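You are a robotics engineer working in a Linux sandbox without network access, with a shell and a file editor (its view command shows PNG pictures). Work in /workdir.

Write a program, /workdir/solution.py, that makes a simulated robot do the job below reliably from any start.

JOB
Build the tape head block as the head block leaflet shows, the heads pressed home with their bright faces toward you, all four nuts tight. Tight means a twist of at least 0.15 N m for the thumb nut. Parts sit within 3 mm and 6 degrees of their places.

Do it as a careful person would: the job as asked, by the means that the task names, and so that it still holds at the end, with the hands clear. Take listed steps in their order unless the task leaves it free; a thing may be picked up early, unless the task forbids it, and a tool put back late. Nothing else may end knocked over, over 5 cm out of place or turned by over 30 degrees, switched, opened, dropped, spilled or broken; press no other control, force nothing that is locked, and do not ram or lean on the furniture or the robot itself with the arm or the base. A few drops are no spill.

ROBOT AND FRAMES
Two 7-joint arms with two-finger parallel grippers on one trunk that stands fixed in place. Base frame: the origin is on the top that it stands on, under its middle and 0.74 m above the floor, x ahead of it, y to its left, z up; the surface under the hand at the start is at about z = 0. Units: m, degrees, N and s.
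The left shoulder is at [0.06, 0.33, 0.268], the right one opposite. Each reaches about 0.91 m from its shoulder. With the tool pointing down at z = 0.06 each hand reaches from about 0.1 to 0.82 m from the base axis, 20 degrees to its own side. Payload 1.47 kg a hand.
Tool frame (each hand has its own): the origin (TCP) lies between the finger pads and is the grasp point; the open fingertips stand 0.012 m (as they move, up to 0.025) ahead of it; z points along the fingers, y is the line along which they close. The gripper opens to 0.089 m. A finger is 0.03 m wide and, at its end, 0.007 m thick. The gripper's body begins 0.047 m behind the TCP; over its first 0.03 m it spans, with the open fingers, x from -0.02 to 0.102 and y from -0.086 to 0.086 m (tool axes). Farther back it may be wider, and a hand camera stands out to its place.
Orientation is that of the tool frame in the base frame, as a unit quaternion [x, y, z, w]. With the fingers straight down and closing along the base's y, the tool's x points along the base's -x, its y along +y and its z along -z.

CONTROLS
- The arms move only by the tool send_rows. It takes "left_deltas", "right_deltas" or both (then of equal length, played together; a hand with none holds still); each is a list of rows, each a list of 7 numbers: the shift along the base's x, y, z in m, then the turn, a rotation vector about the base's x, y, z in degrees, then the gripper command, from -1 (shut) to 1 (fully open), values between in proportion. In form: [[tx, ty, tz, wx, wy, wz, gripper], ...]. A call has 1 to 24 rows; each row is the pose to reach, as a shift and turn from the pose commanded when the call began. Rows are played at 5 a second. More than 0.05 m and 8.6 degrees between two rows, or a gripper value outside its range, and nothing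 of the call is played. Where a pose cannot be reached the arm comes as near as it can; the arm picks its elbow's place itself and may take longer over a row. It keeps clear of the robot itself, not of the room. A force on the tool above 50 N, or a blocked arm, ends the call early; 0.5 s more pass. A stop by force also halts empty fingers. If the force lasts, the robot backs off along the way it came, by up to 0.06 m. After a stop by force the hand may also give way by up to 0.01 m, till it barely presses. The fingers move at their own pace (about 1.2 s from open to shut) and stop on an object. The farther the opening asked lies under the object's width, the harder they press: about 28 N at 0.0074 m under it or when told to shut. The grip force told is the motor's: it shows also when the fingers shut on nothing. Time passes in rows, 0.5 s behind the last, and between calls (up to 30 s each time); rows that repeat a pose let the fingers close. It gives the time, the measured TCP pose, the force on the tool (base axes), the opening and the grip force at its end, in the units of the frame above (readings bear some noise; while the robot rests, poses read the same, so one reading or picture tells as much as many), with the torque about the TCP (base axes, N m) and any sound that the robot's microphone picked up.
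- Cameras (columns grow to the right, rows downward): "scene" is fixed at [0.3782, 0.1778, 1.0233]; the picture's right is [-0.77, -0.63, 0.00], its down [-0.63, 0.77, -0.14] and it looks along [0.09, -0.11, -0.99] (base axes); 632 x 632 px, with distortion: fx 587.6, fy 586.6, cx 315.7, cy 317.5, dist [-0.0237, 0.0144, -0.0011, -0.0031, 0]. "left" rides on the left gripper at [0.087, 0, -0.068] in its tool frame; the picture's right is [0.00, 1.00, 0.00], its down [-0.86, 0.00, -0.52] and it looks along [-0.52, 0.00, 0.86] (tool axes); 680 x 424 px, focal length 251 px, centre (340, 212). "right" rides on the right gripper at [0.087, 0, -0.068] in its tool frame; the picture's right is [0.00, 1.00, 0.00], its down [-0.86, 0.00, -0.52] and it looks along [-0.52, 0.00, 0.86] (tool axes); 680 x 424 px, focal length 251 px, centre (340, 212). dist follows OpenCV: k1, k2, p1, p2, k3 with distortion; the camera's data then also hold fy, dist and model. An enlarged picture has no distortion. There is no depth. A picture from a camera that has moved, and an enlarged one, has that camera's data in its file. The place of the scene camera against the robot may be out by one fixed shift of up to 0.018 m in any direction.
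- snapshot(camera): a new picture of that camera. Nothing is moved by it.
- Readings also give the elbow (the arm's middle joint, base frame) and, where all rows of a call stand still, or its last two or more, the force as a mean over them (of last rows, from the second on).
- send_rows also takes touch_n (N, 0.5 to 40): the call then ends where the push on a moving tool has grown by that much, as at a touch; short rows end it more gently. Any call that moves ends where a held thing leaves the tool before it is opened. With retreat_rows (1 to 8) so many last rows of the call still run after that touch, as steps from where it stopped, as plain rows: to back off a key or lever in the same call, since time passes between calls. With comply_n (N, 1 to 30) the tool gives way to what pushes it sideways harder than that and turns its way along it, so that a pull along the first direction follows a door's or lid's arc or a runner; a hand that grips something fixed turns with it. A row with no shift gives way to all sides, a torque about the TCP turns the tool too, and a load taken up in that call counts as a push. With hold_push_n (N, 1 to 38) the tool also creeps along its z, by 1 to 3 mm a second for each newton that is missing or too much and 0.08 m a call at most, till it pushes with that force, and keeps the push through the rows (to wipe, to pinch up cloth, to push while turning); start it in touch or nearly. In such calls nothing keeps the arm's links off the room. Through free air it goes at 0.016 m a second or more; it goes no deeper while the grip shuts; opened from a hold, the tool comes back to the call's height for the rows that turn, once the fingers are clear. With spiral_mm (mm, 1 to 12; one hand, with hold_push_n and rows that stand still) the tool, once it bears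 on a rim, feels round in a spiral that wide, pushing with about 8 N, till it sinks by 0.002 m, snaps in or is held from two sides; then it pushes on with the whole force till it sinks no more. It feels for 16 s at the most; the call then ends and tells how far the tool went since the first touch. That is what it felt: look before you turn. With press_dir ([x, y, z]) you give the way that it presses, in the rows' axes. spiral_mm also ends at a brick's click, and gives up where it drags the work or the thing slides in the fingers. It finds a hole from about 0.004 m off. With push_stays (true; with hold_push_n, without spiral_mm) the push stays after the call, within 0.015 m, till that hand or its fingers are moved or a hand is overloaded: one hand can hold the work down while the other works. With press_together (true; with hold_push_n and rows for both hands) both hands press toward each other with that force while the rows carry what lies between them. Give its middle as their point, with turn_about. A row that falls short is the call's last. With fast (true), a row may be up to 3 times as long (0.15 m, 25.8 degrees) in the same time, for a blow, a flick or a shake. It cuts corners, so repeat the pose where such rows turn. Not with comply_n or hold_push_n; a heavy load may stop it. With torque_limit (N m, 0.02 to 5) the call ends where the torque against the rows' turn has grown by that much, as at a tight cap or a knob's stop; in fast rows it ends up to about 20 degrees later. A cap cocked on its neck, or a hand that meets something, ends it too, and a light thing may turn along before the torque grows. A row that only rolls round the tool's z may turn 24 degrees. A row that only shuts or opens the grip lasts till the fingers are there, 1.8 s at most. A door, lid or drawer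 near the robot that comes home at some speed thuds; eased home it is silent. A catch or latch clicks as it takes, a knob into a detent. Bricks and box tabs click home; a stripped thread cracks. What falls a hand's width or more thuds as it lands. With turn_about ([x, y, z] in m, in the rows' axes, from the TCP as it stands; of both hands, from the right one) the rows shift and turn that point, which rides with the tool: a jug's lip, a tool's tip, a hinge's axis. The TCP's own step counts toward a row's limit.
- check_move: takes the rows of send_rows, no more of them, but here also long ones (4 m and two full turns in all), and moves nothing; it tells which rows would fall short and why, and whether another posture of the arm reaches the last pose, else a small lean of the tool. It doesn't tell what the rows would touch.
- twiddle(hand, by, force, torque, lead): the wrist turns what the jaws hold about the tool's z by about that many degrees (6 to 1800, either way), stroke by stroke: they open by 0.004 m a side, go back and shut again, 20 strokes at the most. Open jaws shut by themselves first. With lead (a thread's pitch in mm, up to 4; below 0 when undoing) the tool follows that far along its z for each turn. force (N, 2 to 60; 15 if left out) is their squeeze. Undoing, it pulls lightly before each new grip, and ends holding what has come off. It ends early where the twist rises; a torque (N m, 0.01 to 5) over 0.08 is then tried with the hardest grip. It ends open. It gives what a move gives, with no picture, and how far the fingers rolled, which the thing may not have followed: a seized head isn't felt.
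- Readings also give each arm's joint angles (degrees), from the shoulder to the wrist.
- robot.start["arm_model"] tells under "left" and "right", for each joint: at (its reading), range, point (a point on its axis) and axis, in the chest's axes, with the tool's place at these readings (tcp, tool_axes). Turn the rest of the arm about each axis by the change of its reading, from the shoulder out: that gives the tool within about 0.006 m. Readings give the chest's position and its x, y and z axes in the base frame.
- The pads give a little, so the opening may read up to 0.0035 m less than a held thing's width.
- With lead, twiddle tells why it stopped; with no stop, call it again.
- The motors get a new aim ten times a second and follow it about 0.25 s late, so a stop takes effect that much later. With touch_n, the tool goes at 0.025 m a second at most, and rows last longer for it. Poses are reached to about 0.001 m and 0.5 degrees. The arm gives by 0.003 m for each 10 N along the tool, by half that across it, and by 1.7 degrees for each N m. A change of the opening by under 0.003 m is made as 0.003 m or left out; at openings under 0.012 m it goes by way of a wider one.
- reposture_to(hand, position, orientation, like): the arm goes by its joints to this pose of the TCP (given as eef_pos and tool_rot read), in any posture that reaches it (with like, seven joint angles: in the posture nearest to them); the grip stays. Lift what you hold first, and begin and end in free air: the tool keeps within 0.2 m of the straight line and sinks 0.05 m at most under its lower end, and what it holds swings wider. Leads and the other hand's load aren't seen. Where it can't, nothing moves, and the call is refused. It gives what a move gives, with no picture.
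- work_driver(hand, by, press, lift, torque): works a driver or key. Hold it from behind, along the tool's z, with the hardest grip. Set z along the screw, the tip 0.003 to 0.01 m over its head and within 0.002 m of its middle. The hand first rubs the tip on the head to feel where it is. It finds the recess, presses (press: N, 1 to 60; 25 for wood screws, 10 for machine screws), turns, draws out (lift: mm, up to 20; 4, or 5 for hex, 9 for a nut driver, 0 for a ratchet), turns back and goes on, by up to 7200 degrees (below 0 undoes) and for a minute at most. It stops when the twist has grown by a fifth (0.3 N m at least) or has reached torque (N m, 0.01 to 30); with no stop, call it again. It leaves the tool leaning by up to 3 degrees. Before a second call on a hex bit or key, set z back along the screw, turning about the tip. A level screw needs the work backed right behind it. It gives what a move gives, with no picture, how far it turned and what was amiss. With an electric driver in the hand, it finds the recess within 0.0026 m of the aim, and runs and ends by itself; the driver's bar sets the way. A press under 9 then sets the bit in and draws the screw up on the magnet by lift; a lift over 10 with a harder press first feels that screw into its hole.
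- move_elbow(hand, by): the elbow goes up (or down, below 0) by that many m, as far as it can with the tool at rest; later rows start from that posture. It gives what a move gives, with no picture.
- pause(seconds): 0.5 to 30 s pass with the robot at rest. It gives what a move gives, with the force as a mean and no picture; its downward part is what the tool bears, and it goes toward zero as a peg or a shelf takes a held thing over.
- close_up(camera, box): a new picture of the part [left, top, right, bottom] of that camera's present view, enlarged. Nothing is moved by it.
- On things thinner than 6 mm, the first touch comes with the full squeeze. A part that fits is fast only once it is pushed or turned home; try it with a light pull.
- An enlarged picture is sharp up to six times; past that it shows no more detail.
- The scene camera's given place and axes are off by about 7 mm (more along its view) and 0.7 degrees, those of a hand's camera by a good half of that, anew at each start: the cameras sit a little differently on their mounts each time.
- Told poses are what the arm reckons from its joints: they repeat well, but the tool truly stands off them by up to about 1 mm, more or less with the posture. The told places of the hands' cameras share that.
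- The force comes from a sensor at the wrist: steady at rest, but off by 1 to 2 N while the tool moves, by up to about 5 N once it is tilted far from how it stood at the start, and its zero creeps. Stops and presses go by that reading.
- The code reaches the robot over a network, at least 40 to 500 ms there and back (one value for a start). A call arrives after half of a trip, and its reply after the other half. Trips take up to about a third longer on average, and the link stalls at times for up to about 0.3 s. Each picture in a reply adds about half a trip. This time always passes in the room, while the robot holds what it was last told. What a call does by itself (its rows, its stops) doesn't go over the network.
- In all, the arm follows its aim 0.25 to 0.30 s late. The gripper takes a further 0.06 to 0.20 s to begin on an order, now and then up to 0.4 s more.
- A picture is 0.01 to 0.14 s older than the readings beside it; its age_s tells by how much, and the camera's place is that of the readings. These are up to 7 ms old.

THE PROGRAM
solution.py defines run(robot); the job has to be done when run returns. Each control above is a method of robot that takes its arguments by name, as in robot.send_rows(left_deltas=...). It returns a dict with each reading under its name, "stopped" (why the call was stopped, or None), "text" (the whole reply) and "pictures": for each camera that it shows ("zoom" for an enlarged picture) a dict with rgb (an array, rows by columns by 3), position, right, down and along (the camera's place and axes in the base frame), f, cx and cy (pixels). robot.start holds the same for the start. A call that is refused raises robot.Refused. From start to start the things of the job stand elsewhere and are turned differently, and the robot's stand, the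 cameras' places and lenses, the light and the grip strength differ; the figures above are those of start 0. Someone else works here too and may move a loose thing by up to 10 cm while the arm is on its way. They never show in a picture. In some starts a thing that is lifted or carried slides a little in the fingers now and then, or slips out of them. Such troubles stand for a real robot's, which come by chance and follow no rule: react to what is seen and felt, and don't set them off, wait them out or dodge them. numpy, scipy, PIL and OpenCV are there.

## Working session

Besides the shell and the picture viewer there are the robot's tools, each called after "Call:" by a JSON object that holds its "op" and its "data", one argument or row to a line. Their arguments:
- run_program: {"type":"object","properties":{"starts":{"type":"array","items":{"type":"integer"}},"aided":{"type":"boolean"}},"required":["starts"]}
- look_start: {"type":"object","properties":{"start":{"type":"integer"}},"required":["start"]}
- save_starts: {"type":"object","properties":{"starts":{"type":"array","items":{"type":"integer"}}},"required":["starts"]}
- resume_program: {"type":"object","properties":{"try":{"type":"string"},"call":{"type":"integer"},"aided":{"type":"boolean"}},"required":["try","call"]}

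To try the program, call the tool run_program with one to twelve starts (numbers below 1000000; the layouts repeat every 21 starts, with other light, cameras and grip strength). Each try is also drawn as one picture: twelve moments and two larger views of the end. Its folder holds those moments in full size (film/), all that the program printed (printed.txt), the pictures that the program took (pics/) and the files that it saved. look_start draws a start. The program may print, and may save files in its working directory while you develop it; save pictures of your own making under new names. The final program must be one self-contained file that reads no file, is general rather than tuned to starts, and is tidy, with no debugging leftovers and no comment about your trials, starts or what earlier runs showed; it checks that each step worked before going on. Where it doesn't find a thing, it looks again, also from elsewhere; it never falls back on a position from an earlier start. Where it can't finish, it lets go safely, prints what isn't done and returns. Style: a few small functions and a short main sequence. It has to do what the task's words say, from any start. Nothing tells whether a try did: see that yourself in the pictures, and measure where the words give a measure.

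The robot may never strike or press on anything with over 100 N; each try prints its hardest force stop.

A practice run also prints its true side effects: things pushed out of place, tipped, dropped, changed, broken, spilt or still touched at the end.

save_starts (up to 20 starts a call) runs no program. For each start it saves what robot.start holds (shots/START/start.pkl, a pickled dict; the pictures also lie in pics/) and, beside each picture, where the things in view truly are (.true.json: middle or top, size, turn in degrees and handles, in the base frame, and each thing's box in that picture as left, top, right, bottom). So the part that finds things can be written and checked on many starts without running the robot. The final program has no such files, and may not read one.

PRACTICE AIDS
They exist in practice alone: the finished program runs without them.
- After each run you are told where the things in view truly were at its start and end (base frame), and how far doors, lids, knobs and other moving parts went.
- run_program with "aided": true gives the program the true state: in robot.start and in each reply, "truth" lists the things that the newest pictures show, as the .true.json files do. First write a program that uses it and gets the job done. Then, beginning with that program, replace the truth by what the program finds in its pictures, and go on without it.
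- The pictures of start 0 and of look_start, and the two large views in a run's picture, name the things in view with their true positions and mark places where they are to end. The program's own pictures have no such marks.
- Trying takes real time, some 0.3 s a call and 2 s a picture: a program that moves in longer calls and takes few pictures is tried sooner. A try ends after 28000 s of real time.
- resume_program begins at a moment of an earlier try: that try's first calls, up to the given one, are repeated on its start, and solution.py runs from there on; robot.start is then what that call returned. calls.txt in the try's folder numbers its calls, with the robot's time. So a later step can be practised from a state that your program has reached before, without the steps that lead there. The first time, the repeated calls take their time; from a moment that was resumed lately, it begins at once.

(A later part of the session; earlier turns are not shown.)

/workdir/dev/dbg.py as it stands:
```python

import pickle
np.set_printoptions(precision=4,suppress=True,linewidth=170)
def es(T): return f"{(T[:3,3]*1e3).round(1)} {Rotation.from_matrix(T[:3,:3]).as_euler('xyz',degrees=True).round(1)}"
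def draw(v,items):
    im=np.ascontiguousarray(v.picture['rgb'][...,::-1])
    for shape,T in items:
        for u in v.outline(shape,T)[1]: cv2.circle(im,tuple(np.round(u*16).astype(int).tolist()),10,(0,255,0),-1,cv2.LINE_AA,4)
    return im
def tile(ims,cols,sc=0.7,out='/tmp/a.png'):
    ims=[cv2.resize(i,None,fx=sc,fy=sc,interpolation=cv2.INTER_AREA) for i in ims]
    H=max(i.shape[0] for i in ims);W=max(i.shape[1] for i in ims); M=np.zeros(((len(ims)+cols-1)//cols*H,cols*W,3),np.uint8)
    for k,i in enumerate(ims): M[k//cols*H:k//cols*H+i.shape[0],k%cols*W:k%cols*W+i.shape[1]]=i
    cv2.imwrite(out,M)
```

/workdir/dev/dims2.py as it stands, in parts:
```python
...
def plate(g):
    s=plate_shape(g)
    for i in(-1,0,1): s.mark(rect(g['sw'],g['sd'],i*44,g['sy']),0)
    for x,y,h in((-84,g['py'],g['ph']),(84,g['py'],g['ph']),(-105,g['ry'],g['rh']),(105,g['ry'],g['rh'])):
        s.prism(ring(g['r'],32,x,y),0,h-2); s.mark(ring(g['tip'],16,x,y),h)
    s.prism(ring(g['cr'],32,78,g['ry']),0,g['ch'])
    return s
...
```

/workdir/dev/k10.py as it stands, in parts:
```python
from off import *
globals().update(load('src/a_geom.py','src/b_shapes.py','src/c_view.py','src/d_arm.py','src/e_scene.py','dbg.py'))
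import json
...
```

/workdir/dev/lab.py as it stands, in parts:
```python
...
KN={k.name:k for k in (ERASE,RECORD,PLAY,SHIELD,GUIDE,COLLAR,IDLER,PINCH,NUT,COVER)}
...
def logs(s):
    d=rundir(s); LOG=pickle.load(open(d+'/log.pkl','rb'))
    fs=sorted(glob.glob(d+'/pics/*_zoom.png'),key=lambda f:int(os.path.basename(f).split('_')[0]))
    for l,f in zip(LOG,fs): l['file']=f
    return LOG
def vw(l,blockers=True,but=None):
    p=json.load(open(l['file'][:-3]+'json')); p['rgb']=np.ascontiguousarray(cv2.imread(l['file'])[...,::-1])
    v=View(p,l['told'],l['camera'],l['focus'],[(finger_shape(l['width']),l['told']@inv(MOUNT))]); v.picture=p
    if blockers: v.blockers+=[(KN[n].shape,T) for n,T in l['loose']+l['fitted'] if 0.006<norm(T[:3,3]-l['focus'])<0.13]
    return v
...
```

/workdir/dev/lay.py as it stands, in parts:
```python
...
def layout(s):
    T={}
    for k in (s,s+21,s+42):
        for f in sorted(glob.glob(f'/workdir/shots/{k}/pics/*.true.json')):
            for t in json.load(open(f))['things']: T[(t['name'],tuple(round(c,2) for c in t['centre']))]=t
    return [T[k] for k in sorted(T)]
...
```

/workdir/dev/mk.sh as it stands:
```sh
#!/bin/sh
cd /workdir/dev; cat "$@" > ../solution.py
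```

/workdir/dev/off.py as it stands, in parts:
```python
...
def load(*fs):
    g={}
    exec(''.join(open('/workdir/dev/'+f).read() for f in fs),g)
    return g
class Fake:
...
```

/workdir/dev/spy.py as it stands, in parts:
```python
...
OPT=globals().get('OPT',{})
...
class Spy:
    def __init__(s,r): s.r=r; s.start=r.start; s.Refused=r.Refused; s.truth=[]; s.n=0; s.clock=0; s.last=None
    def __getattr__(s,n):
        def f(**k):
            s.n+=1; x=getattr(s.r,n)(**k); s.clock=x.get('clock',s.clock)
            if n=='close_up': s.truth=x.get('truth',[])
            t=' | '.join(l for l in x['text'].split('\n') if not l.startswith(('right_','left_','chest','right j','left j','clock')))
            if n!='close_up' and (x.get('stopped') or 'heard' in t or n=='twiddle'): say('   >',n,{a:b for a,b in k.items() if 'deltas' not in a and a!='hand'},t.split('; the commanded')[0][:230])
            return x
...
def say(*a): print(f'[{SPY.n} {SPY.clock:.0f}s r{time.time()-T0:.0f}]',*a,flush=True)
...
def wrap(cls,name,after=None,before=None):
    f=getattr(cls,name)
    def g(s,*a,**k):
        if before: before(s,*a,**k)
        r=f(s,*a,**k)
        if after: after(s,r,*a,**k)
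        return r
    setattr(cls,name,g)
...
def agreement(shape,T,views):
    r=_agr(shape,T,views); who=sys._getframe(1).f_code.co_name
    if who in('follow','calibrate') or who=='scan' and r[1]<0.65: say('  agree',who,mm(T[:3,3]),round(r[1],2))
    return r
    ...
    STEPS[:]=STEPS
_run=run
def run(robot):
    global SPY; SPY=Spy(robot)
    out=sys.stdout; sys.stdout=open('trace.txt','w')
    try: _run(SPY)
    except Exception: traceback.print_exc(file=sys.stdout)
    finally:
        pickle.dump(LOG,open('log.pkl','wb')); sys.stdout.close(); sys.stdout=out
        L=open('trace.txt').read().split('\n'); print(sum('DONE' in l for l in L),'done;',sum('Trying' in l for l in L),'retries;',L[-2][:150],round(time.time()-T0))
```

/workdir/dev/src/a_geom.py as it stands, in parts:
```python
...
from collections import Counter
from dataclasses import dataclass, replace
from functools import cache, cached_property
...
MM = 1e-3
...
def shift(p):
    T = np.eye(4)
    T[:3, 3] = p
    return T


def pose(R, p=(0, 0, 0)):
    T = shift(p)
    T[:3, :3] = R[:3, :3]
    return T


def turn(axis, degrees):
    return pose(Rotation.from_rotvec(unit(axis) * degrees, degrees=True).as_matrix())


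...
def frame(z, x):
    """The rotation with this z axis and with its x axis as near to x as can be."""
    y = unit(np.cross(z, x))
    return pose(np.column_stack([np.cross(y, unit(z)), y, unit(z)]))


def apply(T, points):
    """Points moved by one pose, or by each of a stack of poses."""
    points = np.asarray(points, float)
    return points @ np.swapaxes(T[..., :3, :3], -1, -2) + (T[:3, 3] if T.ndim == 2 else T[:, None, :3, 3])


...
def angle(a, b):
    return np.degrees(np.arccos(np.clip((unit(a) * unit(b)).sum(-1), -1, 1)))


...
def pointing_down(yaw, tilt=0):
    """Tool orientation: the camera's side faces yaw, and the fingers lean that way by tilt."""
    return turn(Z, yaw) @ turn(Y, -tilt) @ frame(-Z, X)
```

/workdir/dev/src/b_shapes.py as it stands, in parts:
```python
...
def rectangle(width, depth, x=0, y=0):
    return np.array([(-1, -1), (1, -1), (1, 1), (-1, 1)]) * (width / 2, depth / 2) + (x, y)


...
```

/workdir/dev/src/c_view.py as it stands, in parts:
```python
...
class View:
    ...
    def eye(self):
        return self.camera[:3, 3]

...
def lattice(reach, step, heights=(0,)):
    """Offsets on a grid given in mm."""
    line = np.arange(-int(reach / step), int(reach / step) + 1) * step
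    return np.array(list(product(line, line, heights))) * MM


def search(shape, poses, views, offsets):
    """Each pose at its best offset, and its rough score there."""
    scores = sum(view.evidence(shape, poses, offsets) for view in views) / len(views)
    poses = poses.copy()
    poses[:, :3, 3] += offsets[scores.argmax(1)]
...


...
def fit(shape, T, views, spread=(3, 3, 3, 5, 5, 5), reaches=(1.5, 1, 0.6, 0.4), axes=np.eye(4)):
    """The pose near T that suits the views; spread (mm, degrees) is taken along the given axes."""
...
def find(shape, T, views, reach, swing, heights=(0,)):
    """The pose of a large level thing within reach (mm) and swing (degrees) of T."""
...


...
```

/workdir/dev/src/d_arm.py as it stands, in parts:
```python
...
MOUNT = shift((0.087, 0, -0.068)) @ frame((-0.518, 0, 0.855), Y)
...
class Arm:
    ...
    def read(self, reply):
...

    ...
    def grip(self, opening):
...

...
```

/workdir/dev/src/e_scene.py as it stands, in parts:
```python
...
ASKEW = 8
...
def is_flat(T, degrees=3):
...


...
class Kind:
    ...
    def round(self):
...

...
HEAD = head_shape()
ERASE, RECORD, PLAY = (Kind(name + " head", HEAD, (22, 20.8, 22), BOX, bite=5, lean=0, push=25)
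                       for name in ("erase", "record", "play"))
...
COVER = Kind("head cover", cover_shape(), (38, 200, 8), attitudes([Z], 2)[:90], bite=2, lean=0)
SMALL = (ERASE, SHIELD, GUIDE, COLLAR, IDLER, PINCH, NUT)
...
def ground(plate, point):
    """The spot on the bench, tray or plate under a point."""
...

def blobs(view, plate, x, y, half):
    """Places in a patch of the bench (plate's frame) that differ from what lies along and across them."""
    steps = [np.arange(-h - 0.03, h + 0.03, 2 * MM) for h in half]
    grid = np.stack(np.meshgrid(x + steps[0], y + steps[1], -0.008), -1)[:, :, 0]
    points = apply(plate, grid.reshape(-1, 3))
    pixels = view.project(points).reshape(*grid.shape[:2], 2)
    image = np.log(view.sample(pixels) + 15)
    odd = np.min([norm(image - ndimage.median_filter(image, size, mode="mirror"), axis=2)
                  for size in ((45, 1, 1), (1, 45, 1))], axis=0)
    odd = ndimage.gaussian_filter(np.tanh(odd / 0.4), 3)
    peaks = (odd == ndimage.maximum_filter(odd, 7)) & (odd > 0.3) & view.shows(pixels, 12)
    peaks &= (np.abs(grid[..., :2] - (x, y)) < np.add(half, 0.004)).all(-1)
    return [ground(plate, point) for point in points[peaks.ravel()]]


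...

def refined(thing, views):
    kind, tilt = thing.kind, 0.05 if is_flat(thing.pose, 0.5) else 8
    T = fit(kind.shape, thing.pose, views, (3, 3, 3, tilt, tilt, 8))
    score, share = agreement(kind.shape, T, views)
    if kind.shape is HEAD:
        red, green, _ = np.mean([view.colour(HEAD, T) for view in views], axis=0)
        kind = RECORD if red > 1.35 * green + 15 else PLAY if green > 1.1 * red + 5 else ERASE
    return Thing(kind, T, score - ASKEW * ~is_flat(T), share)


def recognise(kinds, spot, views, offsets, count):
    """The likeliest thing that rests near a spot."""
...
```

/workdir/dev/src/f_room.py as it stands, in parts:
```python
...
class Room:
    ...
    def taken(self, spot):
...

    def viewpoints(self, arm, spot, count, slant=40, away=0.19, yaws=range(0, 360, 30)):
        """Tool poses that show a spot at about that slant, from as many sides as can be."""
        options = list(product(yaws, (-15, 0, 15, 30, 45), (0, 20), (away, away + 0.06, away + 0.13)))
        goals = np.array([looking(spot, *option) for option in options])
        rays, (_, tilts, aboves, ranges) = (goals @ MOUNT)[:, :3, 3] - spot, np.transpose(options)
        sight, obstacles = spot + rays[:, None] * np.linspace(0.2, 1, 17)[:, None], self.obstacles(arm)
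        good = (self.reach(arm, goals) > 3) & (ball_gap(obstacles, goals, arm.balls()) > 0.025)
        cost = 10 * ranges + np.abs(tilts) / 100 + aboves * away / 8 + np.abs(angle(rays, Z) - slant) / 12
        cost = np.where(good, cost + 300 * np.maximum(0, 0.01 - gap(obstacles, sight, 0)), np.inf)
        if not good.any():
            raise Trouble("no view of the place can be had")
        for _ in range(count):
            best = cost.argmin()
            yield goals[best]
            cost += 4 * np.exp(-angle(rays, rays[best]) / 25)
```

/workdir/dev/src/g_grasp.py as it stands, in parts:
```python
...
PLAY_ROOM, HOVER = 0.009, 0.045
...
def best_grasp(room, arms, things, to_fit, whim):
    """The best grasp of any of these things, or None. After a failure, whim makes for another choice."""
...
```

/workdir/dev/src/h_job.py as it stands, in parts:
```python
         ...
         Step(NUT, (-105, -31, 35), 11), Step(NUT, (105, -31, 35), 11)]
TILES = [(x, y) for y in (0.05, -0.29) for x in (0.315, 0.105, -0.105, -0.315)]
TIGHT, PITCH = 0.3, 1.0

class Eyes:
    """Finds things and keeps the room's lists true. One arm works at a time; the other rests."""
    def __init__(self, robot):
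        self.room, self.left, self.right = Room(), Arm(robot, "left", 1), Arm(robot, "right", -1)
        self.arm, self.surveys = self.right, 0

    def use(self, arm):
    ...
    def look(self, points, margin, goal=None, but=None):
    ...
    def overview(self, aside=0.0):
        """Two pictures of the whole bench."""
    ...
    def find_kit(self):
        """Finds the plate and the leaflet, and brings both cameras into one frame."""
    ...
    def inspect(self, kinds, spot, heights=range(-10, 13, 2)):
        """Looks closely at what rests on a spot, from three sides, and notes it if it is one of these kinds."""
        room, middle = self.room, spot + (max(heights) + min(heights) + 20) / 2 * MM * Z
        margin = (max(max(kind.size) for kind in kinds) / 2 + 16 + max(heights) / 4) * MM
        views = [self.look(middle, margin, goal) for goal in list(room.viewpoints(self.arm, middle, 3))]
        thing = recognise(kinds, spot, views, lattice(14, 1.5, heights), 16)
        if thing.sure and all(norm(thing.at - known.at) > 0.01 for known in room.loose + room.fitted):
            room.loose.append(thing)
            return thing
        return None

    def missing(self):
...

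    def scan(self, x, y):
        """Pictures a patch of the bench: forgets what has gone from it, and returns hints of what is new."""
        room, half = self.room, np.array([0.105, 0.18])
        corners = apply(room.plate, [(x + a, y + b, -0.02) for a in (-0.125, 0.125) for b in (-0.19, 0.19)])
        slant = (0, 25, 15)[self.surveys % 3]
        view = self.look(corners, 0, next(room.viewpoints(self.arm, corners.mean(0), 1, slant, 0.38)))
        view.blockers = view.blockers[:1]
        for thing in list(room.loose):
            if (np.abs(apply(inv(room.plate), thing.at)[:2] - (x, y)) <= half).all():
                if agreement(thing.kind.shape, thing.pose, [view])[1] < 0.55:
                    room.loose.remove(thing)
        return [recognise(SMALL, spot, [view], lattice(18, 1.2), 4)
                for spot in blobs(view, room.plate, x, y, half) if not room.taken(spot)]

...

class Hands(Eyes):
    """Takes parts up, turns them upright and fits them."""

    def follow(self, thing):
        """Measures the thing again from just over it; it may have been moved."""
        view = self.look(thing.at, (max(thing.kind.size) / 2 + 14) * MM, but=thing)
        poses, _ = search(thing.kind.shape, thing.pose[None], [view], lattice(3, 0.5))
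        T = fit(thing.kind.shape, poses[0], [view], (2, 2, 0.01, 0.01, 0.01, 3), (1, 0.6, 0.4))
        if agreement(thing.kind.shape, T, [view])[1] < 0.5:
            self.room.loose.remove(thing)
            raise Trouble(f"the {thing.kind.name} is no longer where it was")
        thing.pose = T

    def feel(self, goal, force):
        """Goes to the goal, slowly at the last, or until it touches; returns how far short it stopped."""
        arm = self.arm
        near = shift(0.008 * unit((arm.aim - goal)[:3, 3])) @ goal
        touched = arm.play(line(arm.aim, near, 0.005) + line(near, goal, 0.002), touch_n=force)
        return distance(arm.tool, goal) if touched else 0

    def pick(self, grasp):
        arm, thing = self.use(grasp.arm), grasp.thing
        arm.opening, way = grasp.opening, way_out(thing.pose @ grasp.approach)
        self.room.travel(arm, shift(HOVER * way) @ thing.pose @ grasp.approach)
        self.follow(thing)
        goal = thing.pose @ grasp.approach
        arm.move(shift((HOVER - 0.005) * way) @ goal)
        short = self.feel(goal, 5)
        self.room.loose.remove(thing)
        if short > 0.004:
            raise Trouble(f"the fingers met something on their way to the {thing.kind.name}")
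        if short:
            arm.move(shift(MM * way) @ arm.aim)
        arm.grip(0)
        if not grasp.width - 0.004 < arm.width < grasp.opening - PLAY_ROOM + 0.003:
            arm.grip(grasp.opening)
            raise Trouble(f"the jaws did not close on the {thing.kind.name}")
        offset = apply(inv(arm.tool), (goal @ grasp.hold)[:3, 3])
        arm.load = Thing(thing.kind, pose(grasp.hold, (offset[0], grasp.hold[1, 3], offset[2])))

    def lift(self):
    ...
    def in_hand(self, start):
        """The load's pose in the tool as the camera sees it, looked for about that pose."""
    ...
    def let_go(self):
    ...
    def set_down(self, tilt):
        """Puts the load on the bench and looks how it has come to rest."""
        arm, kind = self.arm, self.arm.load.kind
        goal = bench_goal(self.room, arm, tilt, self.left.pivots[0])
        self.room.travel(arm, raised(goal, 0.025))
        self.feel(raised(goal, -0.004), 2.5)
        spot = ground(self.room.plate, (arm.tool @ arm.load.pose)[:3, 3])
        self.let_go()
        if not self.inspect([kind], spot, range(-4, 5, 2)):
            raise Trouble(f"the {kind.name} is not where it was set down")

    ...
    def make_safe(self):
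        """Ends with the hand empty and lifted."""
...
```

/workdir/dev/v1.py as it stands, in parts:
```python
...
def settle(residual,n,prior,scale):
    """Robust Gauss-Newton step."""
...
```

View /tmp/a.png

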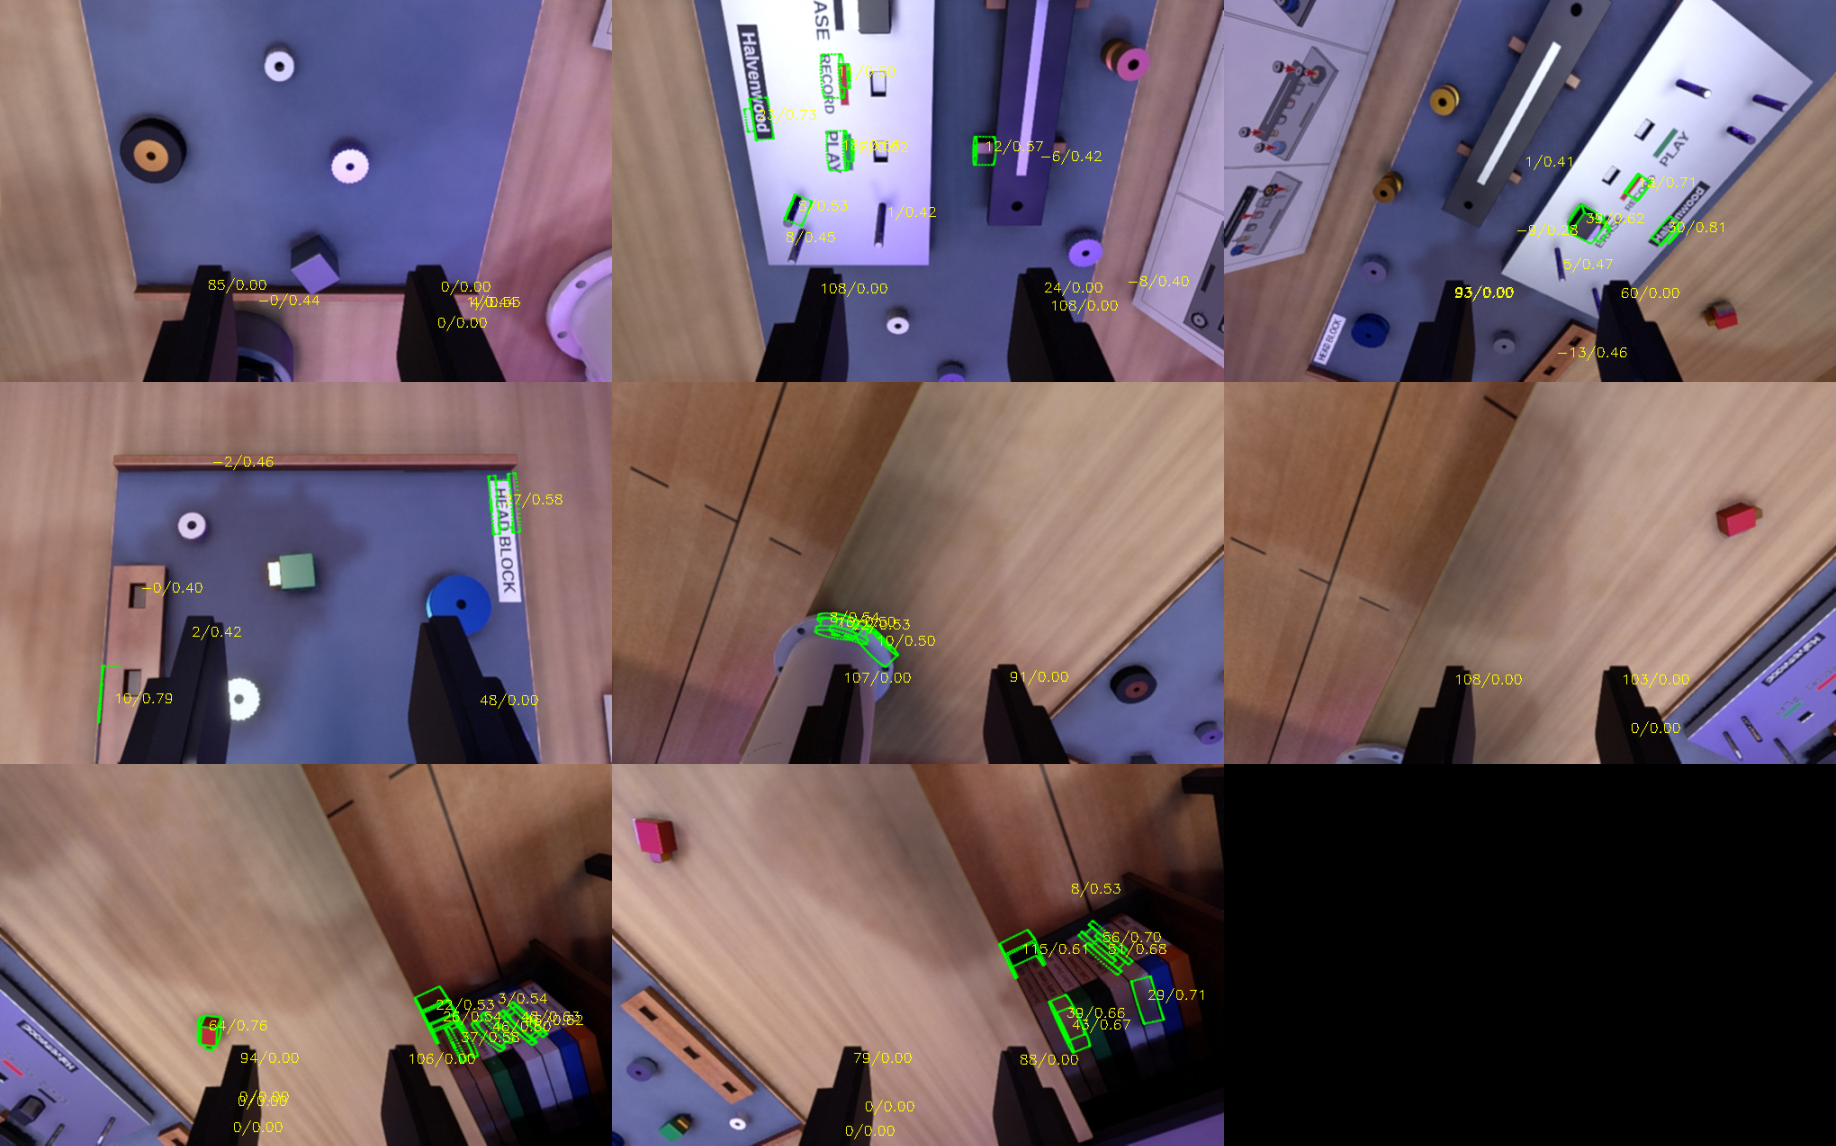

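```bash
cd /workdir/dev; python - <<'EOF'
import re
def sub(f,a,b):
    s=open('src/'+f).read(); assert s.count(a)==1,(f,a,s.count(a)); open('src/'+f,'w').write(s.replace(a,b))
sub('e_scene.py','''def refined(thing, views):
    kind, tilt = thing.kind, 0.05 if is_flat(thing.pose, 0.5) else 8
    T = fit(kind.shape, thing.pose, views, (3, 3, 3, tilt, tilt, 8))
''','''def settle(kind, T, views, rise, tilt):
    """A resting part's pose fitted to the views; a head that lies can also roll on its curved face."""
    roll = 8 if kind.shape is HEAD and abs(T[2, 2]) < 0.5 else tilt
    return fit(kind.shape, T, views, (3, 3, rise, roll, tilt, 6), (1.5, 1.5, 1, 0.6, 0.4), frame(Z, T[:3, 2] + 1e-3))


def refined(thing, views):
    kind, flat = thing.kind, is_flat(thing.pose, 0.5)
    T = settle(kind, thing.pose, views, 3, 0.05 if flat else 8)
''')
sub('e_scene.py','score - ASKEW * ~is_flat(T), share','score - ASKEW * ~(flat | is_flat(T)), share')
sub('e_scene.py','''def blobs(view, plate, x, y, half):
    """Places in a patch of the bench (plate's frame) that differ from what lies along and across them."""
''','''def blobs(view, plate, x, y, *half):
    """Places in a tile of the bench that differ from what lies along and across them."""
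''')
sub('f_room.py','''    def viewpoints(self, arm, spot, count, slant=40, away=0.19, yaws=range(0, 360, 30)):
        """Tool poses that show a spot at about that slant, from as many sides as can be."""
        options = list(product(yaws, (-15, 0, 15, 30, 45), (0, 20), (away, away + 0.06, away + 0.13)))
''','''    def viewpoints(self, arm, points, count, slant=40, away=0.19):
        """Tool poses that show the points above the fingers at about that slant, from as many sides as can be."""
        spot = np.mean(points, axis=0)
        options = list(product(range(0, 360, 30), (-15, 0, 15, 30, 45), (0, 16), (away, away + 0.06, away + 0.13)))
''')
sub('f_room.py','''        cost = 10 * ranges +''','''        local = apply(inv(goals @ MOUNT), points)
        good &= (np.abs(local[..., 1] / local[..., 2] + 0.27) < 0.54).all(1)
        cost = 10 * ranges +''')
sub('h_job.py','''TILES = [(x, y) for y in (0.05, -0.29) for x in (0.315, 0.105, -0.105, -0.315)]
''','''# Tiles to search, in the plate's frame: x, y, half length, half width.
TRAY = [(x, 0.05, 0.105, 0.18) for x in (0.315, 0.105, -0.105, -0.315)]
BENCH = [(x, -0.23, 0.18, 0.105) for x in (0.18, -0.18)]
''')
sub('h_job.py','self.arm, self.surveys = self.right, 0','self.arm, self.surveys, self.last_seen = self.right, 0, None')
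sub('h_job.py','list(room.viewpoints(self.arm, middle, 3))','list(room.viewpoints(self.arm, [middle], 3))')
s=open('src/h_job.py').read()
a=s.index('    def scan(self'); b=s.index('class Hands')
s=s[:a]+'''    def scan(self, x, y, *half):
        """Pictures a tile of the bench: forgets what has gone from it, and returns hints of what is new."""
        room = self.room
        corners = apply(room.plate, np.insert(rectangle(*np.multiply(half, 2) + 0.03, x, y), 2, -0.02, 1))
        view = self.look(corners, 0, next(room.viewpoints(self.arm, corners, 1, (0, 25, 15)[self.surveys % 3], 0.36)))
        view.blockers = view.blockers[:1]
        for thing in list(room.loose):
            if (np.abs(apply(inv(room.plate), thing.at)[:2] - (x, y)) <= half).all():
                if agreement(thing.kind.shape, thing.pose, [view])[1] < 0.5:
                    room.loose.remove(thing)
        hints = [recognise(SMALL, spot, [view], lattice(18, 1.2), 4)
                 for spot in blobs(view, room.plate, x, y, *half) if not room.taken(spot)]
        return [hint for hint in hints if hint.score > 8 and hint.share > 0.45]

    def find_cover(self):
        middle = self.room.plate @ shift((0, (0.1, -0.1)[self.surveys % 2], -0.014))
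        T = find(COVER.shape, middle, self.overview(), 200, 90, (-12, 0, 12))
        self.inspect([COVER], T[:3, 3] - 0.004 * Z)

    def survey(self, tiles):
        """Scans the tiles and inspects the likeliest hints; the plate's own print comes last."""
        room, hints, misses = self.room, [], 0
        for tile in tiles:
            with suppress(Trouble):
                hints += self.scan(*tile)
        if COVER in self.missing():
            self.find_cover()
        hints.sort(key=lambda hint: 30 * (ground(room.plate, hint.at)[2] > room.plate[2, 3] - MM) - hint.score)
        for hint in hints:
            if self.missing() and misses <= len(tiles) + self.surveys and not room.taken(hint.at):
                with suppress(Trouble):
                    misses += self.inspect(SMALL, ground(room.plate, hint.at)) is None

    def take_stock(self):
        """Looks round the place of the last trouble, over the tray and on the bench, till no part is missing."""
        self.use(self.left)
        near = [] if self.last_seen is None else [(*apply(inv(self.room.plate), self.last_seen)[:2], 0.12, 0.12)]
        for tiles in (near, TRAY, BENCH, TRAY):
            self.survey(tiles)
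            if not self.missing():
                return
            self.surveys += tiles is BENCH


'''+s[b:]
open('src/h_job.py','w').write(s)
sub('a_geom.py','from dataclasses','from contextlib import suppress\nfrom dataclasses')
sub('h_job.py','''        T = fit(thing.kind.shape, poses[0], [view], (2, 2, 0.01, 0.01, 0.01, 3), (1, 0.6, 0.4))
''','''        T = settle(thing.kind, poses[0], [view], 0.01, 0.01)
''')
sub('h_job.py','''        arm, thing = self.use(grasp.arm), grasp.thing
''','''        arm, thing, self.last_seen = self.use(grasp.arm), grasp.thing, grasp.thing.at
''')
sub('h_job.py','''        spot = ground(self.room.plate, (arm.tool @ arm.load.pose)[:3, 3])
        self.let_go()
        if not self.inspect([kind], spot, range(-4, 5, 2)):
''','''        self.let_go()
        if not self.inspect([kind], ground(self.room.plate, self.last_seen), range(-4, 5, 2)):
''')
sub('h_job.py','''        arm = self.arm
        arm.grip(arm.width + PLAY_ROOM)
''','''        arm, self.last_seen = self.arm, (self.arm.tool @ (self.arm.load.pose if self.arm.load else np.eye(4)))[:3, 3]
        arm.grip(arm.width + PLAY_ROOM)
''')
EOF
cat > k22.py <<'EOF'
from lab import *
for s,ns in ((147,(70,79,110,388,404,538,560)),(150,(82,89,121,288,202))):
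  L=logs(s)
  for n in ns:
    ls=[l for l in L if l['n']<=n][-3:]; vs=[vw(l) for l in ls]
    sp=ground(ls[0]['plate'],ls[0]['focus'])
    t=recognise(SMALL,sp,vs,lattice(14,1.5,range(-10,13,2)),16); print(s,n,t.kind.name,es(t.pose),round(t.score),round(t.share,2))
L=logs(150)
for l in L:
    if l['by']=='follow':
        v=vw(l); n,T=min(l['loose'],key=lambda x:norm(x[1][:3,3]-l['focus'])); k=KN[n]
        P,_=search(k.shape,T[None],[v],lattice(3,0.5)); T2=settle(k,P[0],[v],0.01,0.01); print(es(T),es(T2),agreement(k.shape,T2,[v]))
h=Eyes(Fake(3)); r=h.room; r.plate=L[-1]['plate']; r.leaflet=r.plate@shift((0,0.23,-0.03))
for x,y,*half in TRAY+BENCH+[(0.38,0.1,.12,.12),(-0.38,0.19,.12,.12),(-0.38,-0.1,.12,.12),(0,0.19,.12,.12)]:
    c=apply(r.plate, np.insert(rectangle(*np.multiply(half, 2) + 0.03, x, y), 2, -0.02, 1))
    for sl in (0,25,15):
        try: g=next(r.viewpoints(h.left,c,1,sl,0.36)); print((x,y),sl,es(g@MOUNT),round(norm((g@MOUNT)[:3,3]-c.mean(0)),2),round(angle((g@MOUNT)[:3,3]-c.mean(0),Z)))
        except Trouble as e: print((x,y),e)
EOF
OMP_NUM_THREADS=1 python k22.py
```

```text
147 70 record head [739.3   2.6  19.4] [90.   1.1 24.6] 20 0.51
147 79 erase head [ 731.9 -147.    18.4] [90.1 -7.3 80.6] 42 0.64
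147 110 play head [831.3 -23.1  19.5] [89.6 -6.2 77.3] 47 0.67
147 388 erase head [ 731.7 -146.    19.3] [90.2 -7.4 80.7] 55 0.71
147 404 record head [770.8 -77.4  19.5] [90.  -6.1 24.8] 53 0.71
147 538 erase head [ 731.6 -146.3   19. ] [90.2 -7.7 80.6] 53 0.7
147 560 record head [771.4 -77.9  18.7] [89.9 -6.3 25.5] 68 0.8
150 82 record head [820.5 -36.9  19.4] [90.  -0.3 87.7] 63 0.75
150 89 play head [769.4 -49.1  20.4] [90.1  2.2  2.9] 42 0.64
150 121 erase head [643.5  55.   32.8] [   0.     0.  -179.2] 58 0.74
150 288 play head [767.5 -49.1  19.7] [89.9 -2.6  5. ] 53 0.7
150 202 record head [560.1 164.6  10.7] [ 90.1  -5.4 -73.2] 71 0.8
[643.7  55.   32.5] [   0.    -0.  -178.6] [643.8  54.8  32.5] [   0.    -0.  -179.7] (np.float64(71.1924197119819), np.float64(0.8707482628162623))
[820.6 -36.9  19.4] [90.  -0.  87.6] [819.4 -39.2  19.4] [90.  -0.8 87.7] (np.float64(61.2710064403149), np.float64(0.9048972781116319))
[560.  164.9  10.8] [ 90.   -0.  -72.7] [560.5 164.   10.8] [ 90.   -5.9 -74.2] (np.float64(67.24671578298891), np.float64(0.843309081420942))
(0.315, 0.05) 0 [147.6 -58.2 370. ] [163.8   0.   90. ] 0.36 0
(0.315, 0.05) 25 [335.4 -58.2 317.9] [148.8   0.  -90. ] 0.36 31
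(0.315, 0.05) 15 [243.3 -58.2 357.4] [148.8   0.  -90. ] 0.36 15
(0.105, 0.05) 0 [360.2 -57.1 370. ] [163.8   0.  -90. ] 0.36 0
(0.105, 0.05) 25 [545.4 -57.1 317.9] [148.8   0.  -90. ] 0.36 31
(0.105, 0.05) 15 [453.3 -57.1 357.4] [148.8   0.  -90. ] 0.36 15
(-0.105, 0.05) 0 [570.2 -56.  370. ] [163.8   0.  -90. ] 0.36 0
(-0.105, 0.05) 25 [382.3 -56.  317.9] [148.8   0.   90. ] 0.36 31
(-0.105, 0.05) 15 [663.3 -56.  357.4] [148.8   0.  -90. ] 0.36 15
(-0.315, 0.05) 0 [687.  -55.  358.1] [178.8   0.  -90. ] 0.36 15
(-0.315, 0.05) 25 [600.  -55.  322.4] [-166.2    0.   -90. ] 0.36 30
(-0.315, 0.05) 15 [687.  -55.  358.1] [178.8   0.  -90. ] 0.36 15
(0.18, -0.23) 0 [282.4 223.8 370. ] [163.8   0.   -0. ] 0.36 0
(0.18, -0.23) 25 [282.4 409.  317.9] [148.8   0.   -0. ] 0.36 31
(0.18, -0.23) 15 [282.4 316.9 357.4] [148.8   0.   -0. ] 0.36 15
(-0.18, -0.23) 0 [642.4 225.7 370. ] [163.8   0.   -0. ] 0.36 0
(-0.18, -0.23) 25 [642.4 410.9 317.9] [148.8   0.   -0. ] 0.36 31
(-0.18, -0.23) 15 [642.4 318.8 357.4] [148.8   0.   -0. ] 0.36 15
(0.38, 0.1) 0 [  82.8 -108.5  370. ] [163.8   0.   90. ] 0.36 0
(0.38, 0.1) 25 [ 270.7 -108.5  317.9] [148.8   0.  -90. ] 0.36 31
(0.38, 0.1) 15 [ 178.6 -108.5  357.4] [148.8   0.  -90. ] 0.36 15
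(-0.38, 0.19) 0 [ 665.7 -194.6  322.4] [-166.2    0.   -90. ] 0.36 30
(-0.38, 0.19) 25 [ 665.7 -194.6  322.4] [-166.2    0.   -90. ] 0.36 30
(-0.38, 0.19) 15 [ 665.7 -194.6  322.4] [-166.2    0.   -90. ] 0.36 30
(-0.38, -0.1) 0 [751.2  95.4 358.1] [178.8   0.  -90. ] 0.36 15
(-0.38, -0.1) 25 [664.2  95.4 322.4] [-166.2    0.   -90. ] 0.36 30
(-0.38, -0.1) 15 [751.2  95.4 358.1] [178.8   0.  -90. ] 0.36 15
(0, 0.19) 0 [ 465.9 -196.6  370. ] [163.8   0.  -90. ] 0.36 0
(0, 0.19) 25 [ 278.1 -196.6  317.9] [148.8   0.   90. ] 0.36 31
(0, 0.19) 15 [ 370.1 -196.6  357.4] [148.8   0.   90. ] 0.36 15
```

```bash
cd /workdir/dev; cat lay.py | head -20; python - <<'EOF'
from lay import layout
for n in range(21):
    L=layout(n)
    print(n,[(t['name'][:3],t['centre'],t['tilt']) for t in (L.values() if isinstance(L,dict) else L) if t['name'] in('erase head','record head','play head')], [(t['name'],t['tilt']) for t in L if t['tilt']>2 and 'head' not in t['name']])
EOF
```

```text
import json,glob,collections
def layout(s):
    T={}
    for k in (s,s+21,s+42):
        for f in sorted(glob.glob(f'/workdir/shots/{k}/pics/*.true.json')):
            for t in json.load(open(f))['things']: T[(t['name'],tuple(round(c,2) for c in t['centre']))]=t
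    return [T[k] for k in sorted(T)]
if __name__=='__main__':
    ab={'erase head':'E','record head':'R','play head':'P','hum shield':'S','tape guide':'G','nylon collar':'C','thumb nut':'N','idler roller':'I','pinch roller':'Pi','head cover':'Co'}
    for s in range(21):
        out=[]
        for t in layout(s):
            if t['name'] in ab:
                c=t['centre']; 
                out.append(f"{ab[t['name']]}({c[0]*1e3:.0f},{c[1]*1e3:.0f},{c[2]*1e3:.0f}"+(f" t{t['tilt']:.0f}" if t['tilt']>2 else '')+')')
        print(s,' '.join(out))
    print(json.dumps(layout(0)[0]))
    print(sorted({t['name'] for s in range(21) for t in layout(s)}))
0 [('era', [0.729, -0.144, 0.021], 90), ('pla', [0.828, -0.02, 0.021], 90), ('rec', [0.739, 0.007, 0.021], 90)] []
1 [('era', [0.696, 0.028, 0.023], 100), ('pla', [0.796, 0.013, 0.021], 90), ('rec', [0.799, 0.072, 0.021], 90)] [('nylon collar', 41), ('tape guide', 90)]
2 [('era', [0.807, 0.091, 0.013], 36), ('pla', [0.822, -0.024, 0.02], 90), ('rec', [0.655, 0.003, 0.02], 90)] [('thumb nut', 47)]
3 [('era', [0.645, 0.056, 0.029], 0), ('pla', [0.771, -0.044, 0.021], 90), ('rec', [0.817, -0.036, 0.021], 90)] []
4 [('era', [0.806, -0.016, 0.021], 90), ('pla', [0.706, -0.043, 0.021], 90), ('rec', [0.713, -0.008, 0.021], 90)] [('hum shield', 90)]
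5 [('era', [0.714, -0.092, 0.021], 90), ('pla', [0.469, 0.101, 0.011], 90), ('rec', [0.787, 0.073, 0.023], 99)] []
6 [('era', [0.695, -0.029, 0.021], 90), ('pla', [0.521, 0.103, 0.011], 90), ('rec', [0.745, -0.07, 0.021], 90)] []
7 [('era', [0.645, 0.056, 0.029], 0), ('pla', [0.83, -0.04, 0.021], 90), ('rec', [0.743, -0.03, 0.021], 90)] []
8 [('era', [0.812, -0.027, 0.021], 90), ('pla', [0.66, 0.014, 0.021], 90), ('rec', [0.698, -0.181, 0.021], 90)] []
9 [('era', [0.793, -0.094, 0.021], 90), ('pla', [0.82, 0.053, 0.021], 90), ('rec', [0.831, -0.023, 0.022], 94)] [('hum shield', 90), ('nylon collar', 90)]
10 [('era', [0.741, -0.139, 0.021], 90), ('pla', [0.705, 0.019, 0.021], 90), ('rec', [0.824, -0.062, 0.021], 90)] []
11 [('era', [0.687, 0.021, 0.02], 90), ('pla', [0.793, -0.126, 0.02], 90), ('rec', [0.773, -0.049, 0.02], 90)] [('hum shield', 27)]
12 [('era', [0.806, 0.017, 0.021], 90), ('pla', [0.713, 0.019, 0.021], 90), ('rec', [0.79, -0.148, 0.021], 90)] []
13 [('era', [0.686, -0.058, 0.021], 90), ('pla', [0.61, 0.099, 0.015], 180), ('rec', [0.83, 0.052, 0.021], 90)] [('tape guide', 90)]
14 [('era', [0.809, -0.01, 0.021], 90), ('pla', [0.828, 0.041, 0.021], 90), ('rec', [0.442, 0.111, 0.011], 90)] [('tape guide', 90), ('thumb nut', 44)]
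15 [('era', [0.83, 0.099, 0.015], 180), ('pla', [0.805, 0.011, 0.021], 90), ('rec', [0.53, 0.091, 0.011], 90)] [('thumb nut', 43)]
16 [('era', [0.752, -0.159, 0.021], 90), ('pla', [0.768, -0.115, 0.021], 90), ('rec', [0.814, -0.064, 0.021], 90)] [('thumb nut', 53)]
17 [('era', [0.695, -0.17, 0.021], 90), ('pla', [0.802, -0.044, 0.021], 90), ('rec', [0.805, 0.035, 0.021], 90)] []
18 [('era', [0.794, -0.038, 0.021], 90), ('pla', [0.759, -0.132, 0.021], 90), ('rec', [0.636, 0.018, 0.021], 90)] [('nylon collar', 41), ('thumb nut', 54)]
19 [('era', [0.779, -0.049, 0.021], 90), ('pla', [0.848, 0.101, 0.011], 90), ('rec', [0.45, 0.091, 0.01], 90)] []
20 [('era', [0.399, 0.103, 0.011], 90), ('pla', [0.825, -0.049, 0.021], 90), ('rec', [0.672, -0.002, 0.021], 90)] []
```

```bash
cd /workdir/dev; python - <<'EOF'
s=open('spy.py').read()
s=s.replace("""            s.n+=1; x=""","""            if time.time()-T0>OPT.get('limit',4800) or s.troubles>OPT.get('troubles',7): raise RuntimeError('cut off')
            s.n+=1; x=""").replace("s.last=None","s.last=None; s.troubles=0")
s=s.replace("_run=run\n","""def count_trouble(s,r): SPY.troubles+=1
wrap(Hands,'make_safe',count_trouble)
def before_set(s,tilt): s.in_hand(s.arm.load.pose)
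wrap(Hands,'set_down',None,before_set)
_run=run
""")
s=s.replace("    try: _run(SPY)","    try: (globals().get('choose',lambda r:None)(robot) or _run)(SPY)")
open('spy.py','w').write(s)
EOF
cat > x2.py <<'EOF'

def choose(robot):
    for t in robot.start['truth']:
        if t['name']=='erase head' and any(norm(np.subtract(t['centre'][:2],p))<0.003 for p in ((0.695,-0.029),(0.399,0.103),(0.687,0.021))): return stand_test
def stand_test(robot):
    global grasps
    h=Hands(robot); h.find_kit(); h.take_stock(); all_grasps=grasps; OPT['troubles']=99; OPT['limit']=3600
    rng=np.random.default_rng()
    for k in range(60):
        try:
            things=[t for t in h.room.loose if t.kind is ERASE]
            up=things and things[0].pose[2,2]>0.99; bias=0; want=None
            grasps=all_grasps
            if up:
                want=rng.choice([0,45,60]); bias=rng.choice([-3,-1.5,0,1.5,3,4.5])
                grasps=lambda *a:(g for g in all_grasps(*a) if g.tilt==want and abs(g.approach[0,1])>0.999 and g.approach[1,2]<0.01)
            g=best_grasp(h.room,(h.left,),things,False,0)
            if g is None: say('no grasp',want); continue
            h.pick(g); h.lift()
            upright=(pointing_down(0,g.tilt)@h.arm.load.pose)[2,2]>0.99
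            h.arm.load.pose=h.arm.load.pose; 
            _bg=bench_goal
            def biased(room,arm,tilt,sh):
                G=_bg(room,arm,tilt,sh); P=G@arm.load.pose@shift((0,0.0024,-0.019))
                return P@turn(X,bias)@inv(P)@G
            globals()['bench_goal']=biased
            try: h.set_down(g.tilt)
            finally:
                globals()['bench_goal']=_bg
                if upright: say('STAND from_up',bool(up),'tilt',g.tilt,'bias',bias,'ok',any(t.kind is ERASE and t.pose[2,2]>0.99 for t in h.room.loose))
        except Trouble as e:
            print('Trying again',e); h.make_safe(); h.take_stock()
EOF
./mk.sh src/*.py dbg.py spy.py x2.py; cd ..; python -c "import solution"
```

```text
(no output)
```

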